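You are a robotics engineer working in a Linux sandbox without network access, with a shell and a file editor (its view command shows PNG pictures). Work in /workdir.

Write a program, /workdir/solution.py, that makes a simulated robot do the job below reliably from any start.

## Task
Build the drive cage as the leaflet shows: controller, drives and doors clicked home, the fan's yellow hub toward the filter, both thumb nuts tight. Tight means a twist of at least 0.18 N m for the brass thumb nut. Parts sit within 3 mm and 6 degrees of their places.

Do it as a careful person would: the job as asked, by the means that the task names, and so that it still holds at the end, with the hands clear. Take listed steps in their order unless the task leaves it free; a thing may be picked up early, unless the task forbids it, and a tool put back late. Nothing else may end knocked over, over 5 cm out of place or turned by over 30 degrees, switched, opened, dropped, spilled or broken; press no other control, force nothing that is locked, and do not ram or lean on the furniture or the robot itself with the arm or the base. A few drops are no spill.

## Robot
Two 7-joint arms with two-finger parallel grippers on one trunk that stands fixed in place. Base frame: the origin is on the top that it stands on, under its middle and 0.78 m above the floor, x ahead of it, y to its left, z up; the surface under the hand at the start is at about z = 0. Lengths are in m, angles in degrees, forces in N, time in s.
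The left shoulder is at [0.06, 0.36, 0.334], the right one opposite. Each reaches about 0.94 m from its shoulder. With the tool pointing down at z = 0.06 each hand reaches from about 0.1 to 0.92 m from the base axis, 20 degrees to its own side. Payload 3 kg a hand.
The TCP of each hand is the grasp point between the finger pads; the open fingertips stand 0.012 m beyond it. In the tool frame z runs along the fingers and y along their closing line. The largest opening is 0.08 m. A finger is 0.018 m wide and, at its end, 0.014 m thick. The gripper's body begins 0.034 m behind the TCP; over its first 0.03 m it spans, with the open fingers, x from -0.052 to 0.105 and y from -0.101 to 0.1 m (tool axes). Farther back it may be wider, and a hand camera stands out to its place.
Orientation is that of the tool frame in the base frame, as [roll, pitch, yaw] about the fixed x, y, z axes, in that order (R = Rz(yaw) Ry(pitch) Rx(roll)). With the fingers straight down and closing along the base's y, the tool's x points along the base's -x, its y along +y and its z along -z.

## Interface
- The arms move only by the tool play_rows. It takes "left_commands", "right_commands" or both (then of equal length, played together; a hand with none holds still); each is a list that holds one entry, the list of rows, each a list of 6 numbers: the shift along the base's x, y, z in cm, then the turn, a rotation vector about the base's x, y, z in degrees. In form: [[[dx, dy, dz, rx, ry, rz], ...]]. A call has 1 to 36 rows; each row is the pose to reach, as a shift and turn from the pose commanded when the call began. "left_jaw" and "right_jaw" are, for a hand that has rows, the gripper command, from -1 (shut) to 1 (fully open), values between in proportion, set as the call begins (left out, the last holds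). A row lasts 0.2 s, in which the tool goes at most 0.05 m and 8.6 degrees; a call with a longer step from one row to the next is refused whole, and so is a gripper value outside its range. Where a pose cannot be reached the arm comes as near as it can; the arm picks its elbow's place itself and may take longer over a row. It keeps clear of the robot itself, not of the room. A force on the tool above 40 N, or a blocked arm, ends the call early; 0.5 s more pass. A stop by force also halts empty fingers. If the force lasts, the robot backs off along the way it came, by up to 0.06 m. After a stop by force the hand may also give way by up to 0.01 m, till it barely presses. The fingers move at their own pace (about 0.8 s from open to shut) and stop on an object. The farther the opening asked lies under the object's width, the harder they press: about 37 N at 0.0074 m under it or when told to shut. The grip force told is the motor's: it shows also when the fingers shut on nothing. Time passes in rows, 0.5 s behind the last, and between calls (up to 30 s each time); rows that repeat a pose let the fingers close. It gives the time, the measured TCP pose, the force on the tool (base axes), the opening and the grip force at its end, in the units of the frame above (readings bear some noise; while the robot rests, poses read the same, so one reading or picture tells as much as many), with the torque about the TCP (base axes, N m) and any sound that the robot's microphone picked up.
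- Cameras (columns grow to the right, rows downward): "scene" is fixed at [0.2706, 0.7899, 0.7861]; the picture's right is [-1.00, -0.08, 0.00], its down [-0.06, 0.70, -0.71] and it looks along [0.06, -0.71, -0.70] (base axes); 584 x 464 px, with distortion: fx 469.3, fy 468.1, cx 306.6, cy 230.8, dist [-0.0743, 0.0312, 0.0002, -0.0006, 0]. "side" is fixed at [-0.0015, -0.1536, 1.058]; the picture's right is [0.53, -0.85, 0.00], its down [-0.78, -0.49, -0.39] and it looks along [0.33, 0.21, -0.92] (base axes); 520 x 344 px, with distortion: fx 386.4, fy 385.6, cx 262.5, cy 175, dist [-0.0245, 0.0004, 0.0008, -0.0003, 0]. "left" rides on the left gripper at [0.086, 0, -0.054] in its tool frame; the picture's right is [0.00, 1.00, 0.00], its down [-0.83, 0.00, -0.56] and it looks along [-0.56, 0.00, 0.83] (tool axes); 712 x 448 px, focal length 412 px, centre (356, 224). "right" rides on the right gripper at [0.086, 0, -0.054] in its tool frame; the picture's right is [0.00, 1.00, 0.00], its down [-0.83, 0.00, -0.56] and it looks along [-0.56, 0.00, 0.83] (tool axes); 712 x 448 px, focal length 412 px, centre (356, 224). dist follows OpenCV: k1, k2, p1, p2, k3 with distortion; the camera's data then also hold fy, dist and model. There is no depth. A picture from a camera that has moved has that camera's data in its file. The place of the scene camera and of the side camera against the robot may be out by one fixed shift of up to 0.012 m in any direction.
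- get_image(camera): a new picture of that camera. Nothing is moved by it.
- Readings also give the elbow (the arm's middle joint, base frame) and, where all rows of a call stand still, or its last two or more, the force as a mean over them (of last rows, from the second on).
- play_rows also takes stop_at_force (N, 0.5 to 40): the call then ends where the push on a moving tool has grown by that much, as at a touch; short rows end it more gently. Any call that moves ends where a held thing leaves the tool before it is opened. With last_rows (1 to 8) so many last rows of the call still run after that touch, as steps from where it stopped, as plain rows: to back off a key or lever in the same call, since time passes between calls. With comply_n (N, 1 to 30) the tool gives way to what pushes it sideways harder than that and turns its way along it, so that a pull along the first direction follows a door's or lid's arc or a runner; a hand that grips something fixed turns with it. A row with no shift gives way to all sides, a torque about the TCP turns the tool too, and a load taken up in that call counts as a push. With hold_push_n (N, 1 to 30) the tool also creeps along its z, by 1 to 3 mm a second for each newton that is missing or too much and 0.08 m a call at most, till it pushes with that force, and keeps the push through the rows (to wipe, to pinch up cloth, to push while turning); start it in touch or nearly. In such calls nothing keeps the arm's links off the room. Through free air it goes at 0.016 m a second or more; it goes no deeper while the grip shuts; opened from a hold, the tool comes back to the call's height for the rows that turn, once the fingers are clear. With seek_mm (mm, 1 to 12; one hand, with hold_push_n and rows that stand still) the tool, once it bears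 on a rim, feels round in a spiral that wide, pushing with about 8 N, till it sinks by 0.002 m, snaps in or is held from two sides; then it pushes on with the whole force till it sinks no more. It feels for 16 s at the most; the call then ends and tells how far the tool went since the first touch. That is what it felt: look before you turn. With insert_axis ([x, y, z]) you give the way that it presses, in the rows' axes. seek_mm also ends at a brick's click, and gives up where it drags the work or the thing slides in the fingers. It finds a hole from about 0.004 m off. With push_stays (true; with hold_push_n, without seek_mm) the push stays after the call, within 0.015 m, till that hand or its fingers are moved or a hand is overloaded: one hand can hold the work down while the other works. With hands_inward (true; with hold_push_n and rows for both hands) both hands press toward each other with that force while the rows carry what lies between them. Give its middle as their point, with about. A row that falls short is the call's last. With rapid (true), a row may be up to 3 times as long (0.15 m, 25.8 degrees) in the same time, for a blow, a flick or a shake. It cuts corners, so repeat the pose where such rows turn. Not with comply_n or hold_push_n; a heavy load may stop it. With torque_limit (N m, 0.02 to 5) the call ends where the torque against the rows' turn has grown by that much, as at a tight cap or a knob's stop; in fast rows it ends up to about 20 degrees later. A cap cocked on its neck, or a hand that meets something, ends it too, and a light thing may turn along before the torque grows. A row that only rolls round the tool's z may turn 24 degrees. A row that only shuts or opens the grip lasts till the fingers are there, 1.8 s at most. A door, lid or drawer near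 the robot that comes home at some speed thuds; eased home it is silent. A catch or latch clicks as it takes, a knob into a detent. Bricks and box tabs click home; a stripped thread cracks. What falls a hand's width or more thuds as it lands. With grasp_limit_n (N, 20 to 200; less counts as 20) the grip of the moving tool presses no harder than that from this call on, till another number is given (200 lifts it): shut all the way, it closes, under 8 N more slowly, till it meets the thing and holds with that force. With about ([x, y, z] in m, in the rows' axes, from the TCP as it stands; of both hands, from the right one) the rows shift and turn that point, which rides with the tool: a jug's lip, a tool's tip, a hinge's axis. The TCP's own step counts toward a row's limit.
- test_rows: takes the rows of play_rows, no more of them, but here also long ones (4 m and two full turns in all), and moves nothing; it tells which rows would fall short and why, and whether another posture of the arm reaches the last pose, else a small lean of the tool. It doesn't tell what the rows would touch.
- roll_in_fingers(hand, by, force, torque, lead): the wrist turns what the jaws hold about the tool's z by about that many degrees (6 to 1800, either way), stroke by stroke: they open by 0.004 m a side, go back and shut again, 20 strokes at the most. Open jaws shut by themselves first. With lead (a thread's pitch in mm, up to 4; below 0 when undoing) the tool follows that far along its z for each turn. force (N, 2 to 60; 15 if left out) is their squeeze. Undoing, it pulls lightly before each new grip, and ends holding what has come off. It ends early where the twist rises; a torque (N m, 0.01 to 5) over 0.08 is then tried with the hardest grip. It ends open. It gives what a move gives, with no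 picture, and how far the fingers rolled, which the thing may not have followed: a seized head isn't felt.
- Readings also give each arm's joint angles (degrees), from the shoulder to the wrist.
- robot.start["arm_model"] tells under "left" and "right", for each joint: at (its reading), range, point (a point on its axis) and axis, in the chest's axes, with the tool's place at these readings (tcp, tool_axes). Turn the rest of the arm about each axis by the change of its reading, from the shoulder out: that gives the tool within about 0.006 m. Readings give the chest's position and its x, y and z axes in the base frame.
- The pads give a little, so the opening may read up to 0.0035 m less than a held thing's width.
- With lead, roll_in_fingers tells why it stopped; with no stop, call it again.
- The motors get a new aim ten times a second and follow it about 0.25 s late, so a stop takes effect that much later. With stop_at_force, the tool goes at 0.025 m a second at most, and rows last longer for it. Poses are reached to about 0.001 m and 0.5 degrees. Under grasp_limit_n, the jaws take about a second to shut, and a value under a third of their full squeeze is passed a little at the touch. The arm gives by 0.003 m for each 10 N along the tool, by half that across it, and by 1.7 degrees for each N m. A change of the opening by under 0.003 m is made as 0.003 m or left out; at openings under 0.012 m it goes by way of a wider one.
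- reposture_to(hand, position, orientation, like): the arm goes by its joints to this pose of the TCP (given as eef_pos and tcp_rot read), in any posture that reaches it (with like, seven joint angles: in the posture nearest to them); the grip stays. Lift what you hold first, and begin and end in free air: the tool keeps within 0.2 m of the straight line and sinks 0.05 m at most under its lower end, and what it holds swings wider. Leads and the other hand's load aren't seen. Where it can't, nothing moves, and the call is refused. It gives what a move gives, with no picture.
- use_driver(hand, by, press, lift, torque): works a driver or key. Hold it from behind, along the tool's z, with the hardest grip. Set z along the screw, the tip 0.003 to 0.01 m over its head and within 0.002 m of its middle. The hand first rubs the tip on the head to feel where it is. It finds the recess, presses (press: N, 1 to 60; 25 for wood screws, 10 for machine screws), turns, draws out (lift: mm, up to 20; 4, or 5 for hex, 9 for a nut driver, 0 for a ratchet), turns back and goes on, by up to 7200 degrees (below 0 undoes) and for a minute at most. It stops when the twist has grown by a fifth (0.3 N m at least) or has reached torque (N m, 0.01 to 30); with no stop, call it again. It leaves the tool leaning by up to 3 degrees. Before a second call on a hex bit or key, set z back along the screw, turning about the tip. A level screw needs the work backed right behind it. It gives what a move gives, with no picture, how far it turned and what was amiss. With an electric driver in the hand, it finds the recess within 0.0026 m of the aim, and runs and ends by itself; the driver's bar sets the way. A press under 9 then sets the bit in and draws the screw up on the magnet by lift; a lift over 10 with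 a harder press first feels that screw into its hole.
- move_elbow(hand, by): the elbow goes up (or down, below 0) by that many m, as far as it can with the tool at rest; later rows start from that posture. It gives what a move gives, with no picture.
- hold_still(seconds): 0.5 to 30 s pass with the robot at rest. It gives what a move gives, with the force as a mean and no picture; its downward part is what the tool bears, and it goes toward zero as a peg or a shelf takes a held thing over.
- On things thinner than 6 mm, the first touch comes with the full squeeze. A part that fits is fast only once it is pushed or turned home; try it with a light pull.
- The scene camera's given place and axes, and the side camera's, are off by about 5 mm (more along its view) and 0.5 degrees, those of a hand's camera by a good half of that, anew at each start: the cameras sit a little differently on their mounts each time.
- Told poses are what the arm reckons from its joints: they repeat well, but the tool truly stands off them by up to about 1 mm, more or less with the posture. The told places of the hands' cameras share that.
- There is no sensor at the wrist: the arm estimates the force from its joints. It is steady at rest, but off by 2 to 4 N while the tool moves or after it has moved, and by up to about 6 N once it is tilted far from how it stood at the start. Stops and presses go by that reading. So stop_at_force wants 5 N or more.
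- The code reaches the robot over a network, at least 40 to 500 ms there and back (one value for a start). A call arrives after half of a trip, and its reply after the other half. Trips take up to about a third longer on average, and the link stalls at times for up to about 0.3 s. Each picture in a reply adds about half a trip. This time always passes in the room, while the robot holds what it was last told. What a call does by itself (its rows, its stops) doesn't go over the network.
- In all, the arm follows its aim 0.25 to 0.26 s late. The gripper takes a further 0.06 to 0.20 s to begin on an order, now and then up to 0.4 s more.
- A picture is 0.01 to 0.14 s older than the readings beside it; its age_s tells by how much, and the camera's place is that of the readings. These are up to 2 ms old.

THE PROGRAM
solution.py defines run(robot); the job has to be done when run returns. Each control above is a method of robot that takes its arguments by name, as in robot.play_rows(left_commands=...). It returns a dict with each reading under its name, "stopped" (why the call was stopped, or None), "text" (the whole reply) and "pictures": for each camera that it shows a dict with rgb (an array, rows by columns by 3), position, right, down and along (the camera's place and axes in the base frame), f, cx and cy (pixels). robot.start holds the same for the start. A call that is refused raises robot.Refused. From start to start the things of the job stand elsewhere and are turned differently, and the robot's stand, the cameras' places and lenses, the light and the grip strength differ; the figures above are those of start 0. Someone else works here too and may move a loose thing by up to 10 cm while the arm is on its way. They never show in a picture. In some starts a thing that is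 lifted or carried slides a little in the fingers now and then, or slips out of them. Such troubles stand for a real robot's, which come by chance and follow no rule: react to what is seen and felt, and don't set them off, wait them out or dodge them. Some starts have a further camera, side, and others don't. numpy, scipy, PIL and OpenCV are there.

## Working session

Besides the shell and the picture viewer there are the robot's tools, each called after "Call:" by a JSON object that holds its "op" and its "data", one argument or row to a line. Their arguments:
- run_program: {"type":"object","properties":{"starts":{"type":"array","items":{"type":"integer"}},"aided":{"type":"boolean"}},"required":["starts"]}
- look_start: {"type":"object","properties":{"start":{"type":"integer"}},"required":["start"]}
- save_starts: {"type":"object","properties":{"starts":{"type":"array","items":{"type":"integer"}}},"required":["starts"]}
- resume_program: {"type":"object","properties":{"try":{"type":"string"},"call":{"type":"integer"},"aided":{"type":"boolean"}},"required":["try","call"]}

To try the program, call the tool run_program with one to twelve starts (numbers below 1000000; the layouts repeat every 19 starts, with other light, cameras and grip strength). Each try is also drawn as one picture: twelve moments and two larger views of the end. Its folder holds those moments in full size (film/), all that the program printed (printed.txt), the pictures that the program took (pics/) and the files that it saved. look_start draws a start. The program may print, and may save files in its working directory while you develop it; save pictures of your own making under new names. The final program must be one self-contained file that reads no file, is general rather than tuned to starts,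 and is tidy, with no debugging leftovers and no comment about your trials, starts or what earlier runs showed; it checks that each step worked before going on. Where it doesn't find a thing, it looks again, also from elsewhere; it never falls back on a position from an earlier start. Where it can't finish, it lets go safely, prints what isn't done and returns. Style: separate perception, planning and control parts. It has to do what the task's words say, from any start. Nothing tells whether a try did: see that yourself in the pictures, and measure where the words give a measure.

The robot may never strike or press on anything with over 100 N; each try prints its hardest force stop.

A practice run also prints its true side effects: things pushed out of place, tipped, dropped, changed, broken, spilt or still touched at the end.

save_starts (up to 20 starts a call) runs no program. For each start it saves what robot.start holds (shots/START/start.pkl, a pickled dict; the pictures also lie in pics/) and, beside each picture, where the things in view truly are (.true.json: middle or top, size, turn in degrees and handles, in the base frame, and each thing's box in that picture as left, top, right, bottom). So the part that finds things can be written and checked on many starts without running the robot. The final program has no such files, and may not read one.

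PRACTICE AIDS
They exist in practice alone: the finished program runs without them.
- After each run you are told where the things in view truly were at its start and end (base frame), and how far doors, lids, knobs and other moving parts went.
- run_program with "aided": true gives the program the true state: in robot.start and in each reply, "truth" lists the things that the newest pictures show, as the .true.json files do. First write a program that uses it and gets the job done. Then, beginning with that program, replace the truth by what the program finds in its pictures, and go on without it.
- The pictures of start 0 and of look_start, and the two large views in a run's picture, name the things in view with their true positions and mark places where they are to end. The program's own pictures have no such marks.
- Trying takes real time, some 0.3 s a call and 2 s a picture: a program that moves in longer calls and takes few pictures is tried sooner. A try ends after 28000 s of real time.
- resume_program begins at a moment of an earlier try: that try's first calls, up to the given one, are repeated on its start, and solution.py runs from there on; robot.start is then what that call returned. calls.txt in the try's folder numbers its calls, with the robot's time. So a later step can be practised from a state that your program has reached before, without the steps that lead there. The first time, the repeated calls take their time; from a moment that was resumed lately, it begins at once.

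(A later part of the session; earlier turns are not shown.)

```bash
cd /workdir && cat src/i_planner.py
```

```text
# --- Ways for the arms.

CRUISE = 0.19  # nothing but the leaflet is higher than this
HOVER = 0.008  # a part is lined up this far over its mouth
FINGERTIP = 0.0122
NUT_OPENING, NUT_HOLD = 0.036, 0.0105  # the fingers around a nut on its stud, and the TCP over its middle
NUT_START = 0.005  # a nut meets the thread a little more than this over its seat
PRESS_POINTS = {"controller": (-3.2, 0, 55), "drive": (0, 0, 50), "fan": (0, 0, 35), "filter": (0, -16, 64.2),
                "door": (0, -11, 14.4), "bar": (0, 0, 4)}
AIMS = ("ready", "upright", "elsewhere")  # why a part is set down: to go in next, to turn it, or only to free it
ROUTE_MARGIN, LINK_MARGIN, HAND_MARGIN, ARMS_MARGIN = 0.015, 0.005, 0.0008, 0.015
DRAG = 0.045  # how far a part that no hand can take is dragged at a time
PATIENCE = 10.0  # seconds of computing after which a search for ways makes do with what it has
BODY_MARGIN = 0.028  # the robot may stop a wrist that comes this near to its mast or to the other arm's base
PARKING_SPOTS = ((0.4, 0.42, 0.42), (0.3, 0.42, 0.55), (0.25, 0.42, 0.7), (0.25, 0.3, 0.7), (0.3, 0.58, 0.62))


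def trace(start, *goals, step=0.012, turn_step=6.0):
    """Poses in even steps along straight lines through the goals."""
    poses = []
    for goal in goals:
        distance, angle = gap_between(start, goal)
        count = int(max(1, np.ceil(distance / step), np.ceil(angle / turn_step)))
        poses += blend(start, goal, np.arange(1, count + 1) / count)
        start = goal
    return poses


def raised(pose, gear, height=CRUISE):
    """The pose straight above, at which all of the gear is at least at that height."""
    return shift(z=max(0.0, height - gear.at(pose).bottom())) @ pose


def spread_out(postures, apart):
    """Those postures that differ by so many degrees from all before them."""
    kept = np.ones(len(postures), bool)
    for index, posture in enumerate(postures):
        if kept[index]:
            kept[index + 1:] &= np.abs(postures[index + 1:] - posture).max(1) > apart
    return postures[kept]


def patiently(options, seconds=PATIENCE):
    """Yields options until so much time has been spent on them."""
    end = time.process_time() + seconds
    return itertools.takewhile(lambda _: time.process_time() < end, options)


def lean_of(tool):
    return 180 - tilt_of(tool)


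class Way:
    """A stretch of tool poses. The arm comes to the first one through free air with `gear` (its hand and load),
    and goes on in straight lines; `checks` are pairs of boxes (hand, room) that must stay apart there."""

    def __init__(self, arm, poses, gear, checks=()):
        self.arm, self.poses, self.gear, self.checks = arm, poses, gear, checks
        self.postures, self.cost, self.effort = None, np.inf, np.inf  # the effort leaves out the journey to it


class Planner:
    def __init__(self, scene, arms):
        self.scene, self.arms = scene, arms
        self.stows = {arm: self.find_stows(arm) for arm in arms}

    def room(self, without=()):
        return sum((arm.body.base for arm in self.arms), self.scene.boxes(without))

    def partner(self, arm):
        return next(other for other in self.arms if other is not arm)

    @staticmethod
    def sweep(arm, postures, gear):
        """The room that an arm and its gear take in some postures, without the shoulder."""
        return arm.body.boxes(postures, slice(1, None)) + gear.at(arm.linkage.state(postures)[0])

    def whole_sweep(self, arm, postures, gear):
        return self.sweep(arm, postures, gear) + arm.body.boxes(postures, slice(1))

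    def find_stows(self, arm):
        """Postures in which an arm can wait, the easiest first, each with the room that it takes."""
        postures = [spread_out(arm.linkage.postures(shift(x, y * arm.side, z) @ DOWN), 18) for x, y, z in PARKING_SPOTS]
        costs = np.concatenate([arm.linkage.strain(q) + 0.12 * rank for rank, q in enumerate(postures)])
        return [(q, self.sweep(arm, q, hand_boxes(0.08)), arm.body.boxes(q, slice(1)))
                for q in np.vstack(postures)[np.argsort(costs)][:np.sum(costs < 1.6)] if abs(q[0]) < 100]

    def free_stows(self, arm, avoid, room):
        """Yields the rank and posture of each stow that stays clear of both rooms."""
        for rank, (posture, limb, shoulder) in enumerate(self.stows[arm]):
            if avoid.clears(shoulder) and avoid.clears(limb) and limb.clears(room, 0.02):
                yield rank, posture

    def hindrance(self, way, postures, room):
        """What it costs to get the other arm out of a way; infinite where that can't be done."""
        needed = self.whole_sweep(way.arm, postures, way.gear).grown(ARMS_MARGIN / MM + 4)
        return next((0.3 * (rank > 0) for rank, _ in self.free_stows(self.partner(way.arm), needed, room)), np.inf)

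    def paths(self, way, starts):
        return way.arm.linkage.follow(starts, trace(way.poses[0], *way.poses[1:], step=0.04, turn_step=10))

    def solve(self, way, room, avoid=None):
        """Chooses the postures for a way. Returns it, or None where there are none. The other arm is taken to
        stand aside, unless the room that it keeps is given as `avoid`."""
        arm, linkage, room = way.arm, way.arm.linkage, room + (avoid or NO_BOXES)
        headroom = way.gear.at(way.poses[0]).clearance(room, far=ROUTE_MARGIN + 0.003)
        if headroom < 0.007 or not all(hand.clears(around, HAND_MARGIN) for hand, around in way.checks):
            return None
        paths = self.paths(way, spread_out(linkage.postures(way.poses[0]), 8))
        journeys = np.abs(paths[:, 0] - arm.q).max(1) / 300
        costs = (linkage.strain(paths.reshape(-1, 7)).reshape(paths.shape[:2]).max(1) + journeys
                 + 30 * (ROUTE_MARGIN + 0.003 - headroom))
        for batch in np.split(np.argsort(costs), [2, 12]):
            batch = batch[costs[batch] < min(way.cost, 4.0)]
            gaps = arm.body.gaps(paths[batch], room, ROUTE_MARGIN + 0.003)
            for index, gap in zip(batch, gaps):
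                cost = costs[index] + 30 * (ROUTE_MARGIN + 0.003 - gap[0])
                if gap.min() > LINK_MARGIN and gap[0] > 0.007 and cost < way.cost:
                    wrist = arm.body.boxes(paths[index], slice(3, None))
                    cost += 40 * (BODY_MARGIN - wrist.clearance(self.partner(arm).body.base + MAST, BODY_MARGIN))
                    cost += 0.0 if avoid else self.hindrance(way, paths[index], room)
                    if cost < way.cost:
                        way.postures, way.cost, way.effort = paths[index], cost, cost - journeys[index]
        return way if way.postures is not None else None

    def shortcut(self, way, room):
        """The postures of a short straight move to the start of a way, where that does as well as a route."""
        arm = way.arm
        distance, angle = gap_between(arm.aim, way.poses[0])
        if distance > 0.2 or angle > 45:
            return None
        paths = self.paths(Way(arm, [arm.aim] + way.poses, way.gear), arm.q)
        onward = paths[:, -len(way.postures):].reshape(-1, 7)
        margin = min(ROUTE_MARGIN, arm.gear().at([arm.aim, way.poses[0]]).clearance(room) - MM)
        if (not len(paths) or arm.linkage.strain(onward).max() > way.cost + 0.3
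                or arm.body.gaps(paths, room, 0.01).min() < LINK_MARGIN
                or not arm.gear().at(trace(arm.aim, way.poses[0])).clears(room, margin)):
            return None
        return paths[0]

    # Routes through free air: straight lines in the joints.

    def swing(self, arm, a, b):
        return a + np.linspace(0, 1, 2 + int(np.abs(b - a).max() / 4))[:, None] * (b - a)

    def passable(self, arm, a, b, gear, room, margin):
        postures = self.swing(arm, a, b)
        points = arm.linkage.state(postures)[0][:, :3, 3]
        line = unit(points[-1] - points[0])
        along = np.clip((points - points[0]) @ line, 0, np.linalg.norm(points[-1] - points[0]))
        return (np.linalg.norm(points - points[0] - np.outer(along, line), axis=1).max() < 0.17
                and points[:, 2].min() > points[[0, -1], 2].min() - 0.035
                and self.sweep(arm, postures, gear).clears(room, margin))

    def stopovers(self, arm, goal, gear, room, count):
        """Free postures that a route to the goal may pass through: above both ends, and around the line between."""
        lifted = [q for end in (arm.q, goal) for tool in arm.linkage.state(end)[0] for path in arm.linkage.follow(
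            end, [shift(z=z) @ tool for z in (0.04, 0.08, 0.12, 0.16)]) for q in path[2::2]]
        random = np.random.default_rng(count)
        shares = random.uniform(-0.1, 1.1, (6 * count, 1))
        spread = np.array([18, 18, 14, 18, 14, 18, 20]) * np.linspace(0.4, 1.0 + count / 60, len(shares))[:, None]
        postures = arm.q + shares * (goal - arm.q) + spread * random.normal(size=spread.shape)
        tools, most = arm.linkage.state(postures)[0], max(1.6, *arm.linkage.strain(np.array([arm.q, goal])))
        postures = postures[(arm.linkage.leeway(postures) > 8) & (tools[:, 2, 2] < -0.4) & (tools[:, 2, 3] > CRUISE)
                            & (arm.linkage.strain(postures) < most)]
        postures = [*lifted, *(stow[0] for stow in self.stows[arm][:3]), *postures]
        return list(itertools.islice((q for q in postures if self.sweep(arm, q, gear).clears(room, 0.02)), count))

    def route(self, arm, goal, gear, room, banned=()):
        """The postures by which the arm gets to a goal posture, or None. It doesn't begin with a banned one."""
        margin = min(ROUTE_MARGIN, self.sweep(arm, np.array([arm.q, goal]), gear).clearance(room) - 0.002)
        if margin < -0.012:
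            return None
        if not banned and self.passable(arm, arm.q, goal, gear, room, margin):
            return [goal]
        for count in (40, 120):
            stops = [arm.q, goal] + self.stopovers(arm, goal, gear, room, count)
            queue, reached = [(0.0, 0.0, [0])], set()
            while queue:
                _, cost, path = heapq.heappop(queue)
                a, b = stops[path[-2:][0]], stops[path[-1]]
                if (path[-1] in reached or len(path) == 2 and any(np.abs(b - q).max() < 1 for q in banned)
                        or len(path) > 1 and not self.passable(arm, a, b, gear, room, margin)):
                    continue
                if path[-1] == 1:
                    return [stops[i] for i in path[1:]]
                reached.add(path[-1])
                for index in set(range(len(stops))) - reached:
                    total = cost + 30 + np.abs(stops[index] - b).max()
                    onward = np.abs(goal - stops[index]).max() + 30 * (index != 1)
                    heapq.heappush(queue, (total + 1.3 * onward, total, path + [index]))
        return None

    # Ways to look, to stand aside, to pick and to place.

    def viewings(self, arm, target, views, blinds=NO_BOXES, avoid=None):
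        """Yields the ways to those views (distance, heading, pitch from straight down) that can be taken."""
        room = self.room([self.partner(arm).load])
        for distance, yaw, pitch in views:
            optic = np.degrees(np.arccos(arm.mount[2, 2]))
            tool = turn("z", yaw) @ turn("y", optic - pitch) @ DOWN
            camera = tool @ arm.mount
            tool[:3, 3] = target - distance * camera[:3, 2] - camera[:3, 3]
            ray = Boxes.spanning((pm(1), pm(1), (20, distance / MM - 60))).at(tool @ arm.mount)
            if ray.clears(blinds):
                way = self.solve(Way(arm, [tool], arm.gear()), room, avoid)
                if way and way.cost < 2.0:
                    yield way

    def observings(self, way, place):
        """Yields ways for the other hand to see a part that comes along a way into its place, by its face."""
        other, cage = self.partner(way.arm), self.scene.cage
        target = carry(cage.pose, [*place.pose[:2, 3], RIM * MM + 0.03])
        yaw = -other.side * abs(heading(cage.pose))
        views = [(d, yaw + more, pitch) for pitch, more, d in itertools.product((55, 45), (0, 20, -20, 45, -45), (0.33, 0.4))]
        avoid = (self.sweep(way.arm, way.postures, way.gear) + way.arm.boxes()).grown(12)
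        return self.viewings(other, target, views, PALM.at(way.poses[1]), avoid)

    def parkings(self, arm, avoid):
        """Yields ways to postures that leave the room `avoid` free."""
        for _, posture in self.free_stows(arm, avoid, self.room([arm.load])):
            way = Way(arm, list(arm.linkage.state(posture)[0]), arm.gear())
            way.postures, way.cost = posture[None], -np.inf
            yield way

    def picking(self, arm, thing, grasp):
        """The way to a grasp from where the hand's camera sees it, and up again."""
        tool, hand = thing.pose @ grasp.hold, hand_boxes(grasp.opening)
        room, others = self.room(), self.room([thing])
        top = raised(tool, HULLS[thing.kind].at(inverse(grasp.hold)) + hand)
        back, up = -tool[:3, 2], np.array([0, 0, 1.0])
        for away in (back * max(0.11, 0.2 - tool[2, 3]), back * 0.11, unit(back + up) * 0.12, up * 0.12):
            entry = shift(*away) @ tool
            checks = [(hand.at(trace(entry, tool)), room), (hand.at(trace(tool, top)), others)]
            way = self.solve(Way(arm, [entry, tool, top], hand, checks), room)
            if way:
                return way
        return None

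    def lowest_rise(self, arm, grasp, place, seated):
        """How far over its seat a part still is where the hand can take it no lower; None if that is too high."""
        rises = np.arange(place.drop, (NUT_START if place.kind == "nut" else 0) - 1e-6, -MM)
        hands = hand_boxes(grasp.released()).at([shift(z=z) @ seated @ grasp.hold for z in rises])
        free = hands.clearances(self.room([arm.load]), far=0.004).reshape(len(rises), -1).min(1)
        count = np.cumprod(free > 1.5 * HAND_MARGIN).sum()
        return rises[count - 1] if count else None

    def placing(self, arm, kind, grasp, place, symmetries=None):
        """The way that brings a held part over its place and as far down as the hand can go."""
        room, hand = self.room([arm.load]), hand_boxes(grasp.released())
        gear, best = hand + HULLS[kind].at(inverse(grasp.hold)), None
        for symmetry in symmetries or place.symmetries:
            seated = self.scene.cage.pose @ place.pose @ symmetry
            rise = self.lowest_rise(arm, grasp, place, seated)
            if rise is not None:
                lowest, hover = (shift(z=z) @ seated @ grasp.hold for z in (rise, place.entry + HOVER))
                entry = raised(hover, gear)
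                way = self.solve(Way(arm, [entry, hover, lowest], gear, [(hand.at(trace(entry, hover)), room)]), room)
                if way and (best is None or way.cost < best.cost):
                    way.symmetry, best = symmetry, way
        return best

    def handiest(self, ways, last):
        """Of some ways the one that is easiest, with the arm that was used last if that will do."""
        room = self.room()
        return min(filter(None, (self.solve(way, room) for way in ways)), default=None,
                   key=lambda way: way.cost + (way.arm is not last) + gap_between(way.arm.aim, way.poses[0])[1] / 100)

    def pressing(self, thing, rise, last):
        """The way of shut fingertips onto a part that stands over its seat: above it, touching it, and home."""
        hand, ways = hand_boxes(0.0), []
        for arm, yaw in grid(self.arms, (90, -90, 0, 180)):
            home = thing.pose @ shift(*np.array(PRESS_POINTS[thing.kind]) * MM) @ shift(z=FINGERTIP) @ turn("z", yaw) @ DOWN
            touch = shift(z=max(rise, 0.0)) @ home
            checks = [(hand.at(shift(z=-2 * MM) @ home), self.room([thing]))]
            ways.append(Way(arm, [raised(touch, hand), touch, home], hand_boxes(arm.gap), checks))
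        return self.handiest(ways, last)

    def screwing(self, nut, rise, last):
        """The way of open fingers down around a nut on its stud, with room for the wrist to roll."""
        hand, ways = hand_boxes(NUT_OPENING), []
        for arm, yaw in grid(self.arms, range(0, 360, 45)):
            tool = shift(*nut.pose[:3, 3]) @ shift(z=max(rise, 0.0) + NUT_HOLD) @ turn("z", yaw) @ DOWN
            ways.append(Way(arm, [raised(tool, hand), tool], hand + ROLLING))
        return self.handiest(ways, last)

    def lowerings(self, arm, thing):
        """Yields ways straight down onto free spots of the table, for a part whose hold isn't known."""
        room, others, size = self.room([thing]), self.neighbours(thing), thing.shape.radius / MM
        gear = hand_boxes(arm.gap) + Boxes.spanning((pm(size), pm(size), (0, 2 * size)))
        for spots in np.split(self.free_spots(arm, thing), [4, 10]):
            for lean, spot, yaw in itertools.product(both_ways(25), spots, both_ways(45, 90, 135) + (180,)):
                tool = shift(*spot) @ turn("z", yaw) @ turn("y", lean) @ DOWN
                tool = shift(z=2 * MM - hand_boxes(0.08).at(tool).bottom()) @ tool
                down = trace(shift(z=0.2) @ tool, tool)
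                checks = [(hand_boxes(0.08).at(down), room), (arm.gear().grown(10).at(down), others)]
                if way := self.solve(Way(arm, [raised(tool, gear, 0.05), tool], arm.gear(), checks), room):
                    yield way

    def grasp_options(self, thing, arms, grasps=None, margin=1.3 * HAND_MARGIN):
        """Triples of a cost, an arm and a grasp that leaves the hand clear of everything, the likeliest first."""
        grasps = [g for g in (grasps_of(thing.kind) if grasps is None else grasps) if lean_of(thing.pose @ g.hold) < 48]
        best = {}
        for grasp, gap in zip(grasps, hand_room(grasps, thing.pose, self.room([thing]))):
            cost = grasp.cost + (lean_of(thing.pose @ grasp.hold) / 50) ** 2 + max(0.0, 0.002 - gap) * 100
            if gap > margin and cost < best.get(grasp.family, (np.inf,))[0]:
                best[grasp.family] = cost, grasp
        options = [(cost + max(0.0, -thing.pose[1, 3] * arm.side) * 3 + self.distrust(thing, arm, grasp), arm, grasp)
                   for cost, grasp in best.values() for arm in arms]
        return sorted(options, key=lambda option: option[0])

    @staticmethod
    def distrust(thing, arm, grasp):
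        """What counts against a grasp from the failed tries of the same one, and of any from the same direction."""
        return sum(0.6 * (tried.family == grasp.family) + 0.6 * (tried.hold[:3, 2] @ grasp.hold[:3, 2] > 0.985)
                   for other, tried in thing.tries if other is arm)

    def grasp_again(self, arm, thing, grasp, planned):
        """The grasp of the same family for a part that was seen anew; None if the part is far from where it was
        planned for, or if none fits."""
        if thing.kind == "nut":
            thing.pose = thing.pose @ turn("z", heading(inverse(thing.pose) @ planned))
        distance, angle = gap_between(planned, thing.pose)
        if distance > 0.015 or angle > 12:
            return None
        family = [g for g in (rough_grasps(thing, grasp.family) if grasp.rough else grasps_of(thing.kind))
                  if g.family == grasp.family and gap_between(thing.pose @ g.hold, planned @ grasp.hold)[1] < 15]
        options = self.grasp_options(thing, [arm], family) or self.grasp_options(thing, [arm], family, HAND_MARGIN / 2)
        return options[0][2] if options else None

    def fetching(self, thing, place, arms, last=None, enough=0.0):
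        """The best arm, grasp and way to pick a part so that it can go straight into its place."""
        best = (np.inf, None)
        for cost, arm, grasp in self.grasp_options(thing, arms):
            cost += 0.0 if arm is last else 0.3
            if cost + 0.5 < best[0]:
                placing = self.placing(arm, thing.kind, grasp, place)
                way = placing and self.picking(arm, thing, grasp)
                if way and cost + way.cost + placing.cost < best[0]:
                    best = cost + way.cost + placing.cost, (thing, grasp, way)
                    if best[0] < enough:
                        break
        return best

    def next_pick(self, things, place, last):
        """The part, grasp and way to pick next: for the place if one will do, else to set it down in a better way.
        None if no hand can take any of the things."""
        plan = min((self.fetching(thing, place, self.arms, last) for thing in things), key=lambda option: option[0])[1]
        if plan:
            return plan
        for limit, aim in grid((1.6, np.inf), AIMS):
            options = [(*option, thing) for thing in things if not (thing.set_down and aim == "elsewhere" and limit < np.inf)
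                       for option in self.grasp_options(thing, self.arms, rough_grasps(thing) if aim == "elsewhere" else None)]
            for _, thing, grasp, way in patiently(self.easiest_first(options, aim), 2 * PATIENCE):
                if way.effort < limit and self.setting_down(way.arm, thing, grasp, place, aim):
                    return thing, grasp, way
        return None

    def easiest_first(self, options, aim):
        """Yields the options (cost, arm, grasp, thing) that serve an aim with their ways, by their total cost."""
        solved = []
        for cost, arm, grasp, thing in patiently(sorted(options, key=lambda option: option[0]), 2 * PATIENCE):
            while solved and solved[0][0] < cost + 0.8:
                yield solved.pop(0)
            way = self.stances_for(thing, grasp, aim) and self.picking(arm, thing, grasp)
            if way:
                solved = sorted(solved + [(cost + way.cost, thing, grasp, way)], key=lambda option: option[0])
        yield from solved

    @staticmethod
    def stances_for(thing, grasp, aim):
        """The poses at the table's origin in which a grasp can set a part down for an aim, the most upright first."""
        tilt, lying = tilt_of(thing.pose), frame((0, 0, 0), thing.pose[:3, :3])
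        limit = {"ready": 45 if thing.kind == "door" else 95, "upright": tilt - 10, "elsewhere": tilt + 10}[aim]
        poses = [s.pose for s in sorted(STANCES[thing.kind], key=lambda s: s.tilt) if s.steady and s.tilt < limit]
        if aim == "elsewhere" and tilt > 20:
            poses.append(shift(z=-carry(lying, thing.shape.corners)[:, 2].min()) @ lying)
        fall = 15 * MM if aim == "elsewhere" and thing.kind != "door" else 2 * MM  # where the fingers reach under it
        return [pose for pose in poses if lean_of(pose @ grasp.hold) < 48
                and hand_boxes(grasp.released()).at(pose @ grasp.hold).bottom() > -fall]

    def neighbours(self, thing):
        """The room of all else that stands on the table."""
        fixed = sum((arm.body.base for arm in self.arms), MAST + Boxes.dots(self.scene.clutter))
        return sum((other.boxes() for other in self.scene.things if other is not thing), fixed)

    def free_spots(self, arm, thing):
        """Points on the table with room around them: those that have the most and lie well for the arm first."""
        (near, far), (right, left) = self.scene.extent
        points = np.array(grid(np.arange(max(near, 0.15), far - 0.08, 0.03), np.arange(right + 0.08, left - 0.08, 0.03)))
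        probes = Boxes.spanning((pm(1), pm(1), (2, 100))).at([shift(x, y) for x, y in points])
        gaps, spots = probes.clearances(self.neighbours(thing), far=0.12), []
        costs = (np.linalg.norm(points - [0.48, 0.25 * arm.side], axis=1) - 3 * gaps
                 + 0.5 * np.linalg.norm(points - thing.pose[:2, 3], axis=1) + 0.3 * (gaps < thing.shape.radius + 0.015))
        for index in np.argsort(costs):
            if gaps[index] > thing.shape.radius / 2 + 0.02 and all(np.linalg.norm(points[index] - s) > 0.07 for s in spots):
                spots.append(points[index])
        return np.reshape(spots, (-1, 2))

    def setting_down(self, arm, thing, grasp, place, aim):
        """A pose on the table that serves an aim, and the way to set the part down in it; None if there is none."""
        room, others, hand = self.room([thing]), self.neighbours(thing), hand_boxes(grasp.released())
        gear, now = hand + HULLS[thing.kind].at(inverse(grasp.hold)), thing.pose @ grasp.hold
        best, tolerated, end = (np.inf, None), 2.2, time.process_time() + PATIENCE
        for stance, spot in grid(self.stances_for(thing, grasp, aim), self.free_spots(arm, thing)[:12]):
            poses = [shift(*spot) @ turn("z", yaw) @ stance for yaw in range(0, 360, 30)]
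            for pose in sorted(poses, key=lambda p: gap_between(p @ grasp.hold, now)[1]):
                tool = shift(z=max(0.8 * MM, MM - hand.at(pose @ grasp.hold).bottom())) @ pose @ grasp.hold
                entry, away = raised(tool, gear, 0.1), tool @ shift(z=-0.11)
                checks = [(hand.at(trace(entry, tool, away)), room), (HULLS[thing.kind].grown(12).at(pose), others)]
                way = time.process_time() < end and self.solve(Way(arm, [entry, tool, away], gear, checks), room)
                if way and way.effort < 1.3 and way.cost + 0.9 < best[0]:
                    effort = self.effort_from(thing, pose, place, aim) if stays(thing.kind, pose) else 1.0
                    cost = way.cost + (min(effort, 2.5) if aim == "elsewhere" else effort) + sum(
                        np.all(np.array(gap_between(pose, former)) < (0.05, 45)) for former in thing.set_down)
                    best = (cost, (pose, way)) if cost < best[0] else best
            if best[0] < tolerated:
                break
            tolerated += 0.4 * (best[1] is not None)
        return best[1]

    def effort_from(self, thing, pose, place, aim):
        """How hard it is to pick a part up from a pose: for its place, or else to turn it more upright."""
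        now, thing.pose = thing.pose, pose
        try:
            plan = self.fetching(thing, place, self.arms, enough=3.0)[1]
            if plan:
                hands = hand_boxes(plan[1].opening).at([shift(z=0.01) @ tool for tool in plan[2].poses])
                return plan[2].effort + 150 * (0.008 - hands.clearance(self.room([thing]), far=0.008))
            if aim == "ready":
                return np.inf
            options = [(*option, thing) for option in self.grasp_options(thing, self.arms)]
            return next((0.5 + way.effort for *_, way in self.easiest_first(options, "upright")), np.inf)
        finally:
            thing.pose = now

    def drag_shifts(self, thing):
        """Shifts over the table that run a part into nothing, those that leave the most room around it first."""
        others, hull, (low, high) = self.neighbours(thing), thing.boxes(), np.transpose(self.scene.extent)
        now, down, shifts = min(hull.clearance(others), 0.0), shift(z=MM - hull.bottom()), []
        for yaw in range(0, 360, 20):
            step = shift(*turn("z", yaw)[:3, 0] * DRAG)
            end = carry(step @ thing.pose, thing.shape.centre)[:2]
            if hull.at(trace(np.eye(4), step)).clears(others, now - MM) and np.all((end > low + 0.08) & (end < high - 0.08)):
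                shifts.append((hull.at(down @ step).clearance(others, far=0.1) + 0.05 * min(np.linalg.norm(end), 0.45), step))
        return [step for _, step in sorted(shifts, key=lambda option: -option[0])]

    def dragging(self, thing):
        """The way of shut fingertips onto a part and along with it into more room: above it, on it, and moved."""
        hand, room, skin = hand_boxes(0.0), self.room([thing]), carry(thing.pose, skin_of(thing.kind))
        middle, long = carry(thing.pose, thing.shape.centre), thing.pose[:3, np.ptp(thing.shape.corners, axis=0).argmax()]
        for step, along, lean in patiently(itertools.product(self.drag_shifts(thing)[:6], both_ways(0.5), both_ways(25, 45)),
                                           3 * PATIENCE):
            point = middle + along * thing.shape.radius * long
            top = skin[np.linalg.norm(skin[:, :2] - point[:2], axis=1) < 0.012, 2].max(initial=0.0)
            ways = []
            for arm, yaw in grid(self.arms, range(0, 360, 30)):
                tool = turn("z", yaw) @ turn("y", lean) @ DOWN
                tips = finger_boxes(0.0).at(tool).corners().reshape(-1, 3)
                touch = shift(*[*point[:2], top] - tips[tips[:, 2] < tips[:, 2].min() + MM].mean(0)) @ tool
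                poses = [raised(touch, hand), touch, step @ touch, raised(step @ touch, hand)]
                ways.append(Way(arm, poses, hand, [(hand.at(trace(*poses)), room)]))
            if way := self.handiest(ways, None):
                return way
        return None
```

```bash
cd /workdir && cat src/h_grasps.py src/g_clearance.py
```

```text
# --- Grasps.

class Grasp:
    """How the tool holds a part: its pose in the part's frame, the width between the pads, and the opening
    that the fingers come with. Of the grasps in one family only the best that fits is tried."""

    def __init__(self, hold, width, opening, cost=0.0, family=None, skew=None):
        self.hold, self.width, self.opening, self.cost, self.family = hold, width, opening, cost, family
        self.rough, self.skew = skew is not None, skew or 0.0  # the closing fingers swivel the part by `skew`

    def fits(self, gap):
        """Whether the fingers read as if they held the part this way."""
        if self.rough:
            return 0.0015 < gap < self.opening - 0.003
        return max(0.0015, self.width - 0.0038) < gap < self.width + 0.002

    def released(self):
        """The opening at which the fingers have let go."""
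        return self.opening if self.rough else float(np.clip(self.width + RELEASE, LEAST_OPENING, 0.08))


RELEASE, LEAST_OPENING = 0.007, 0.0125
PAD = np.array(list(itertools.product(np.linspace(-8, 8, 7), [0], np.linspace(-6, 10.5, 12)))) * MM


def pinches(kind, across, faces, patch, points, leans, spares=(12, 8), cost=0.0, least=0.14):
    """Grasps that close along the part's "x" or "y" on two faces. `patch` is their extent in the other two
    axes, where the TCP lies at one of `points`; all in mm. The tool leans about the closing line, and at `least`
    such a share of a pad touches."""
    axis, width, grasps = "xy".index(across), np.ptp(faces) * MM, []
    upright = turn("z", 90 - 90 * axis) @ DOWN
    for (u, v), lean, flip in itertools.product(points, leans, (0, 180)):
        hold = shift(*np.insert([u, v], axis, np.mean(faces)) * MM) @ turn(across, lean) @ upright @ turn("z", flip)
        pad = np.delete(carry(hold, PAD), axis, 1) / MM
        touching = np.all((pad >= np.min(patch, 1)) & (pad <= np.max(patch, 1)), 1).mean()
        if touching >= least:
            grasps += [Grasp(hold, width, min(0.08, width + spare * MM),
                             cost + (1 - touching) + abs(u - points[0][0]) / 100 + 0.15 * rank,
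                             (across, faces, lean, flip, round(u / 20))) for rank, spare in enumerate(spares)]
    return [g for g, room in zip(grasps, hand_room(grasps, np.eye(4), HULLS[kind])) if room > 0.8 * MM]


def hand_room(grasps, pose, room):
    """For each grasp of a part at `pose`, the gap between the open hand and the room."""
    gaps, openings = np.zeros(len(grasps)), np.round([g.opening for g in grasps], 4)
    for opening in np.unique(openings):
        same = np.flatnonzero(openings == opening)
        tools = pose @ np.array([grasps[i].hold for i in same])
        gaps[same] = hand_boxes(opening).at(tools).clearances(room, far=0.004).reshape(len(same), -1).min(1)
    return gaps


def grid(us, vs):
    return list(itertools.product(us, vs))


def both_ways(*values):
    return (0, *(sign * value for value in values for sign in (1, -1)))


def edge_pinches(kind, thickness, length, height):
    """Grasps on the side edges of a plate: from its top end, and from over a face for where it lies flat."""
    middle, patch = np.mean(thickness), (thickness, length)
    return (pinches(kind, "y", pm(35), patch, [(middle, height)], both_ways(22, 45), (10,), 0.8)
            + pinches(kind, "y", pm(35), patch, grid(middle + np.array(both_ways(*np.arange(0.7, 15, 0.7))), [height]),
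                      both_ways(66, 75)[1:], (10,), 0.6, least=0.02))


@functools.cache
def grasps_of(kind):
    """Plates are taken by their faces, or else by their edges; doors by the ends of their grip."""
    upright = both_ways(12, 24, 34, 44)
    if kind == "controller":
        return (pinches(kind, "x", (-4, 4), (pm(19.5), (3, 52.5)), grid((0, 7, -7), (46, 49, 52)), upright, (10, 8))
                + edge_pinches(kind, (-8, 1), pm(55), 46))
    if kind == "drive":
        return (pinches(kind, "x", pm(3.5), (pm(35), pm(50)), grid((0, 12, -12, 24, -24), (43, 47)), upright)
                + edge_pinches(kind, pm(3.5), pm(50), 43))
    if kind == "fan":
        return (pinches(kind, "x", pm(7.5), (pm(35), pm(35)), grid((0, 12, -12), (30,)), upright)
                + edge_pinches(kind, pm(7.5), pm(35), 29))
    if kind == "filter":
        return (pinches(kind, "x", pm(2.5), ((-28, -4), (40, 64)), grid((-16,), (58, 61)), upright)
                + edge_pinches(kind, pm(2.5), (-64, 46), 38))
    if kind == "door":
        return pinches(kind, "y", (-34.3, -2.3), (pm(4), (-0.9, 14.4)), grid([0, *range(-12, 13)], range(7, 19)),
                       both_ways(15, 70, 80, 100, 115), (10, 6))
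    if kind == "bar":
        return pinches(kind, "y", pm(9), (pm(110), pm(4)), grid((0, 38, -38, 44, -44), (4, 9.5)), (0,), (10, 7))
    return [Grasp(turn("z", yaw) @ g.hold, g.width, g.opening, g.cost, yaw) for yaw in range(0, 360, 30)
            for g in pinches(kind, "y", pm(12.8), (pm(9), (-2.5, 6.5)), [(0, 7.5), (0, 10)], (0,))[::2]]


@functools.cache
def skin_of(kind):
    """Points all over a part's surface."""
    shape, random, points = SHAPES[kind], np.random.default_rng(0), [SHAPES[kind].points]
    for eye in itertools.product((-1, 1), repeat=3):
        aims = random.uniform(shape.corners.min(0), shape.corners.max(0), (1500, 3))
        depth = shape.cast(np.array(eye, float), unit(aims - eye))[0]
        points.append((eye + unit(aims - eye) * depth[:, None])[np.isfinite(depth)])
    return np.vstack(points)


def between_pads(points):
    """Those points of the tool's frame that the pads would close on."""
    return points[np.all((points[:, ::2] >= PAD.min(0)[::2]) & (points[:, ::2] <= PAD.max(0)[::2]), 1)]


def pinched(kind, pose):
    """The middle of what lies between the pads, for a part's pose in the tool frame."""
    between = between_pads(carry(pose, skin_of(kind)))
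    return (between.min(0) + between.max(0)) / 2 if len(between) else np.zeros(3)


def closing_frames(thing):
    """Yields upright frames at a part's middle whose y is a line along which fingers may close on it, each with a
    name. Where the part lies aslant, they also come tilted so that y is one of its own axes."""
    extents = np.ptp(thing.shape.corners, axis=0) * np.linalg.norm(thing.pose[:2, :3], axis=0)
    long = thing.pose[:2, np.argmax(extents * [1.1, 1, 1])]
    for yaw in range(0, 360, 30 if thing.kind == "nut" else 90):
        level = shift(*carry(thing.pose, thing.shape.centre)) @ turn("z", yaw + np.degrees(np.arctan2(long[1], long[0])))
        yield (yaw, "level"), level
        along = level[:3, 1] @ thing.pose[:3, :3]
        own = thing.pose[:3, np.abs(along).argmax()] * np.sign(along[np.abs(along).argmax()])
        if thing.kind != "nut" and np.abs(along).max() < 0.995:
            ahead = unit(np.cross(own, [0, 0, 1]))
            yield (yaw, "tilted"), frame(level[:3, 3], np.c_[ahead, own, np.cross(ahead, own)])


def rough_grasps(thing, family=None):
    """Grasps from above on whatever edges a part offers as it lies: good enough to move it to a better spot."""
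    skin, grasps = carry(thing.pose, skin_of(thing.kind)), []
    for (name, base), lean, along in itertools.product(closing_frames(thing), both_ways(10, 20, 34, 46),
                                                       both_ways(0.12, 0.3, 0.5, 0.7)):
        if family and family[1:3] != (name, lean):
            continue
        local = carry(inverse(base), skin) - [along * thing.shape.radius, 0, 0]
        top = local[np.abs(local[:, 0]) < 8 * MM, 2].max(initial=0.0)
        for depth in (8, 2, -3, -6):
            tool = base @ shift(along * thing.shape.radius, 0, top - depth * MM) @ turn("y", lean) @ DOWN
            cost = 2 + abs(along) / 2 + (tool[2, 3] - skin[:, 2].min()) * 10
            grasps += closings(thing, tool, carry(inverse(tool), skin), cost, ("rough", name, lean))
    return [g for g, room in zip(grasps, hand_room(grasps, np.eye(4), HULLS[thing.kind])) if room > -MM]


def closings(thing, tool, skin, cost, family):
    """The ways for the fingers to close on what a tool pose has between its pads: square on, or so that they
    swivel it. `skin` is in the tool's frame."""
    between, grasps = between_pads(skin), []
    if len(between) < 15 or not 3 * MM < np.ptp(between[:, 1]) < 0.072:
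        return grasps
    low, high = between[:, 1].min(), between[:, 1].max()
    first, second = (between[np.abs(between[:, 1] - face) < 0.6 * MM][:, ::2] for face in (low, high))
    askew = np.linalg.norm(first[:, None] - second, axis=2).min() / (high - low)
    cost += askew + np.abs(np.r_[first, second][:, 0].mean()) * 50
    for skew, spare in grid(both_ways(5, 12, 20, 30), (14, 9)):
        slant = abs(np.tan(np.radians(skew)))
        opening = (high - low) * np.hypot(1, slant) + (spare + 18 * slant) * MM
        if askew < 0.45 and slant * (high - low) < 0.011 and opening < 0.084:
            hold = inverse(thing.pose) @ swivelled(tool @ shift(y=(low + high) / 2), skew)
            grasps.append(Grasp(hold, high - low, min(0.08, round(opening, 3)), cost + slant + 2 / spare,
                                (*family, skew), skew))
    return grasps


PALM = Boxes.spanning((pm(22), pm(103), (-62, -34)), (pm(31), pm(103), (-100, -62)), (pm(30), pm(92), (-152, -100)),
                      ((-52, -20), pm(19), (-88, -46)), ((71, 113), pm(15), (-88, -45)), ((20, 75), pm(11), (-95, -56)),
                      (pm(45), pm(45), (-160, -98))).grown(3)


def finger_boxes(opening):
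    face = opening / MM / 2
    return Boxes.spanning(*[(pm(width), (s * (face + inner), s * (face + outer)), span) for s in (-1, 1)
                            for width, inner, outer, span in ((9.2, 0, 14, (-6.5, 12.2)), (10, 2, 17, (-11, -6.5)),
                                                              (10.5, 2, 21.5, (-17, -11)), (10.5, 2, 26, (-36, -17)))])


def hand_boxes(opening):
    return PALM + finger_boxes(opening)


ROLLING = Boxes.spanning((pm(110), pm(110), (-100, -34)))  # the room that the hand sweeps as it rolls
PALM_SHAPE = Shape([Solid(corners / MM, "finger", plain=True) for corners in PALM.grown(-2).corners()])


class ArmBody:
    """The links of an arm as boxes, each with its margin."""

    def __init__(self, linkage):
        self.linkage = linkage
        points, axes = linkage.points, linkage.axes
        upward = axes[2] * np.sign(axes[2] @ (points[3] - points[0]))
        forward = axes[4] * np.sign(axes[4] @ (points[4] - points[3]))

        along = linkage.tool[:3, 2]
        knuckle = points[6] + along * ((points[4] - points[6]) @ along)

        def link(index, origin, y, z, rounding, *spans):
            pose = frame(origin, np.c_[np.cross(y, z), y, z])
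            return index, Boxes.spanning(*spans, rounding=rounding).grown(8).at(pose)

        self.links = [
            link(0, points[0], axes[1], np.array([0, 0, 1.0]), 35, (pm(56), pm(130), pm(56)), (pm(56), pm(105), (-140, 0))),
            link(2, points[0], axes[3], upward, 45, (pm(56), pm(56), (100, 330))),
            link(2, points[3], axes[3], upward, 35, (pm(56), pm(112), pm(56))),
            link(4, points[4], axes[5], forward, 45, (pm(56), pm(56), (-410, -150))),
            link(4, points[4], axes[5], forward, 25, (pm(46), (-10, 130), (-220, 48))),
            link(5, points[4], axes[5], along, 15, (pm(46), pm(52), pm(48))),
            link(5, knuckle, axes[5], along, 25, (pm(45), pm(45), (-84, 70)))]
        x, y = points[0, :2] / MM
        self.base = (Boxes.spanning(((x - 160, x + 75), (y - 97, y + 97), (-30, 65)), rounding=20)
                     + Boxes.spanning(((x - 130, x + 62), (y - 62, y + 62), (0, 160)),
                                      ((x - 60, x + 60), (y - 60, y + 60), (0, 395)), rounding=50)).grown(3)

    def placed(self, q, which):
        turns, shifts = self.linkage.links(q)
        poses = np.tile(np.eye(4), turns.shape[:2] + (1, 1))
        poses[..., :3, :3], poses[..., :3, 3] = turns, shifts
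        return [boxes.at(poses[:, index]) for index, boxes in self.links[which]]

    def boxes(self, q, which=slice(None)):
        return sum(self.placed(q, which), NO_BOXES)

    def gaps(self, paths, room, far):
        """For each posture of some paths, the gap between the links beyond the shoulder and the room."""
        return np.min([boxes.clearances(room, far) for boxes in self.placed(paths.reshape(-1, 7), slice(1, None))],
                      axis=0).reshape(paths.shape[:2])
```

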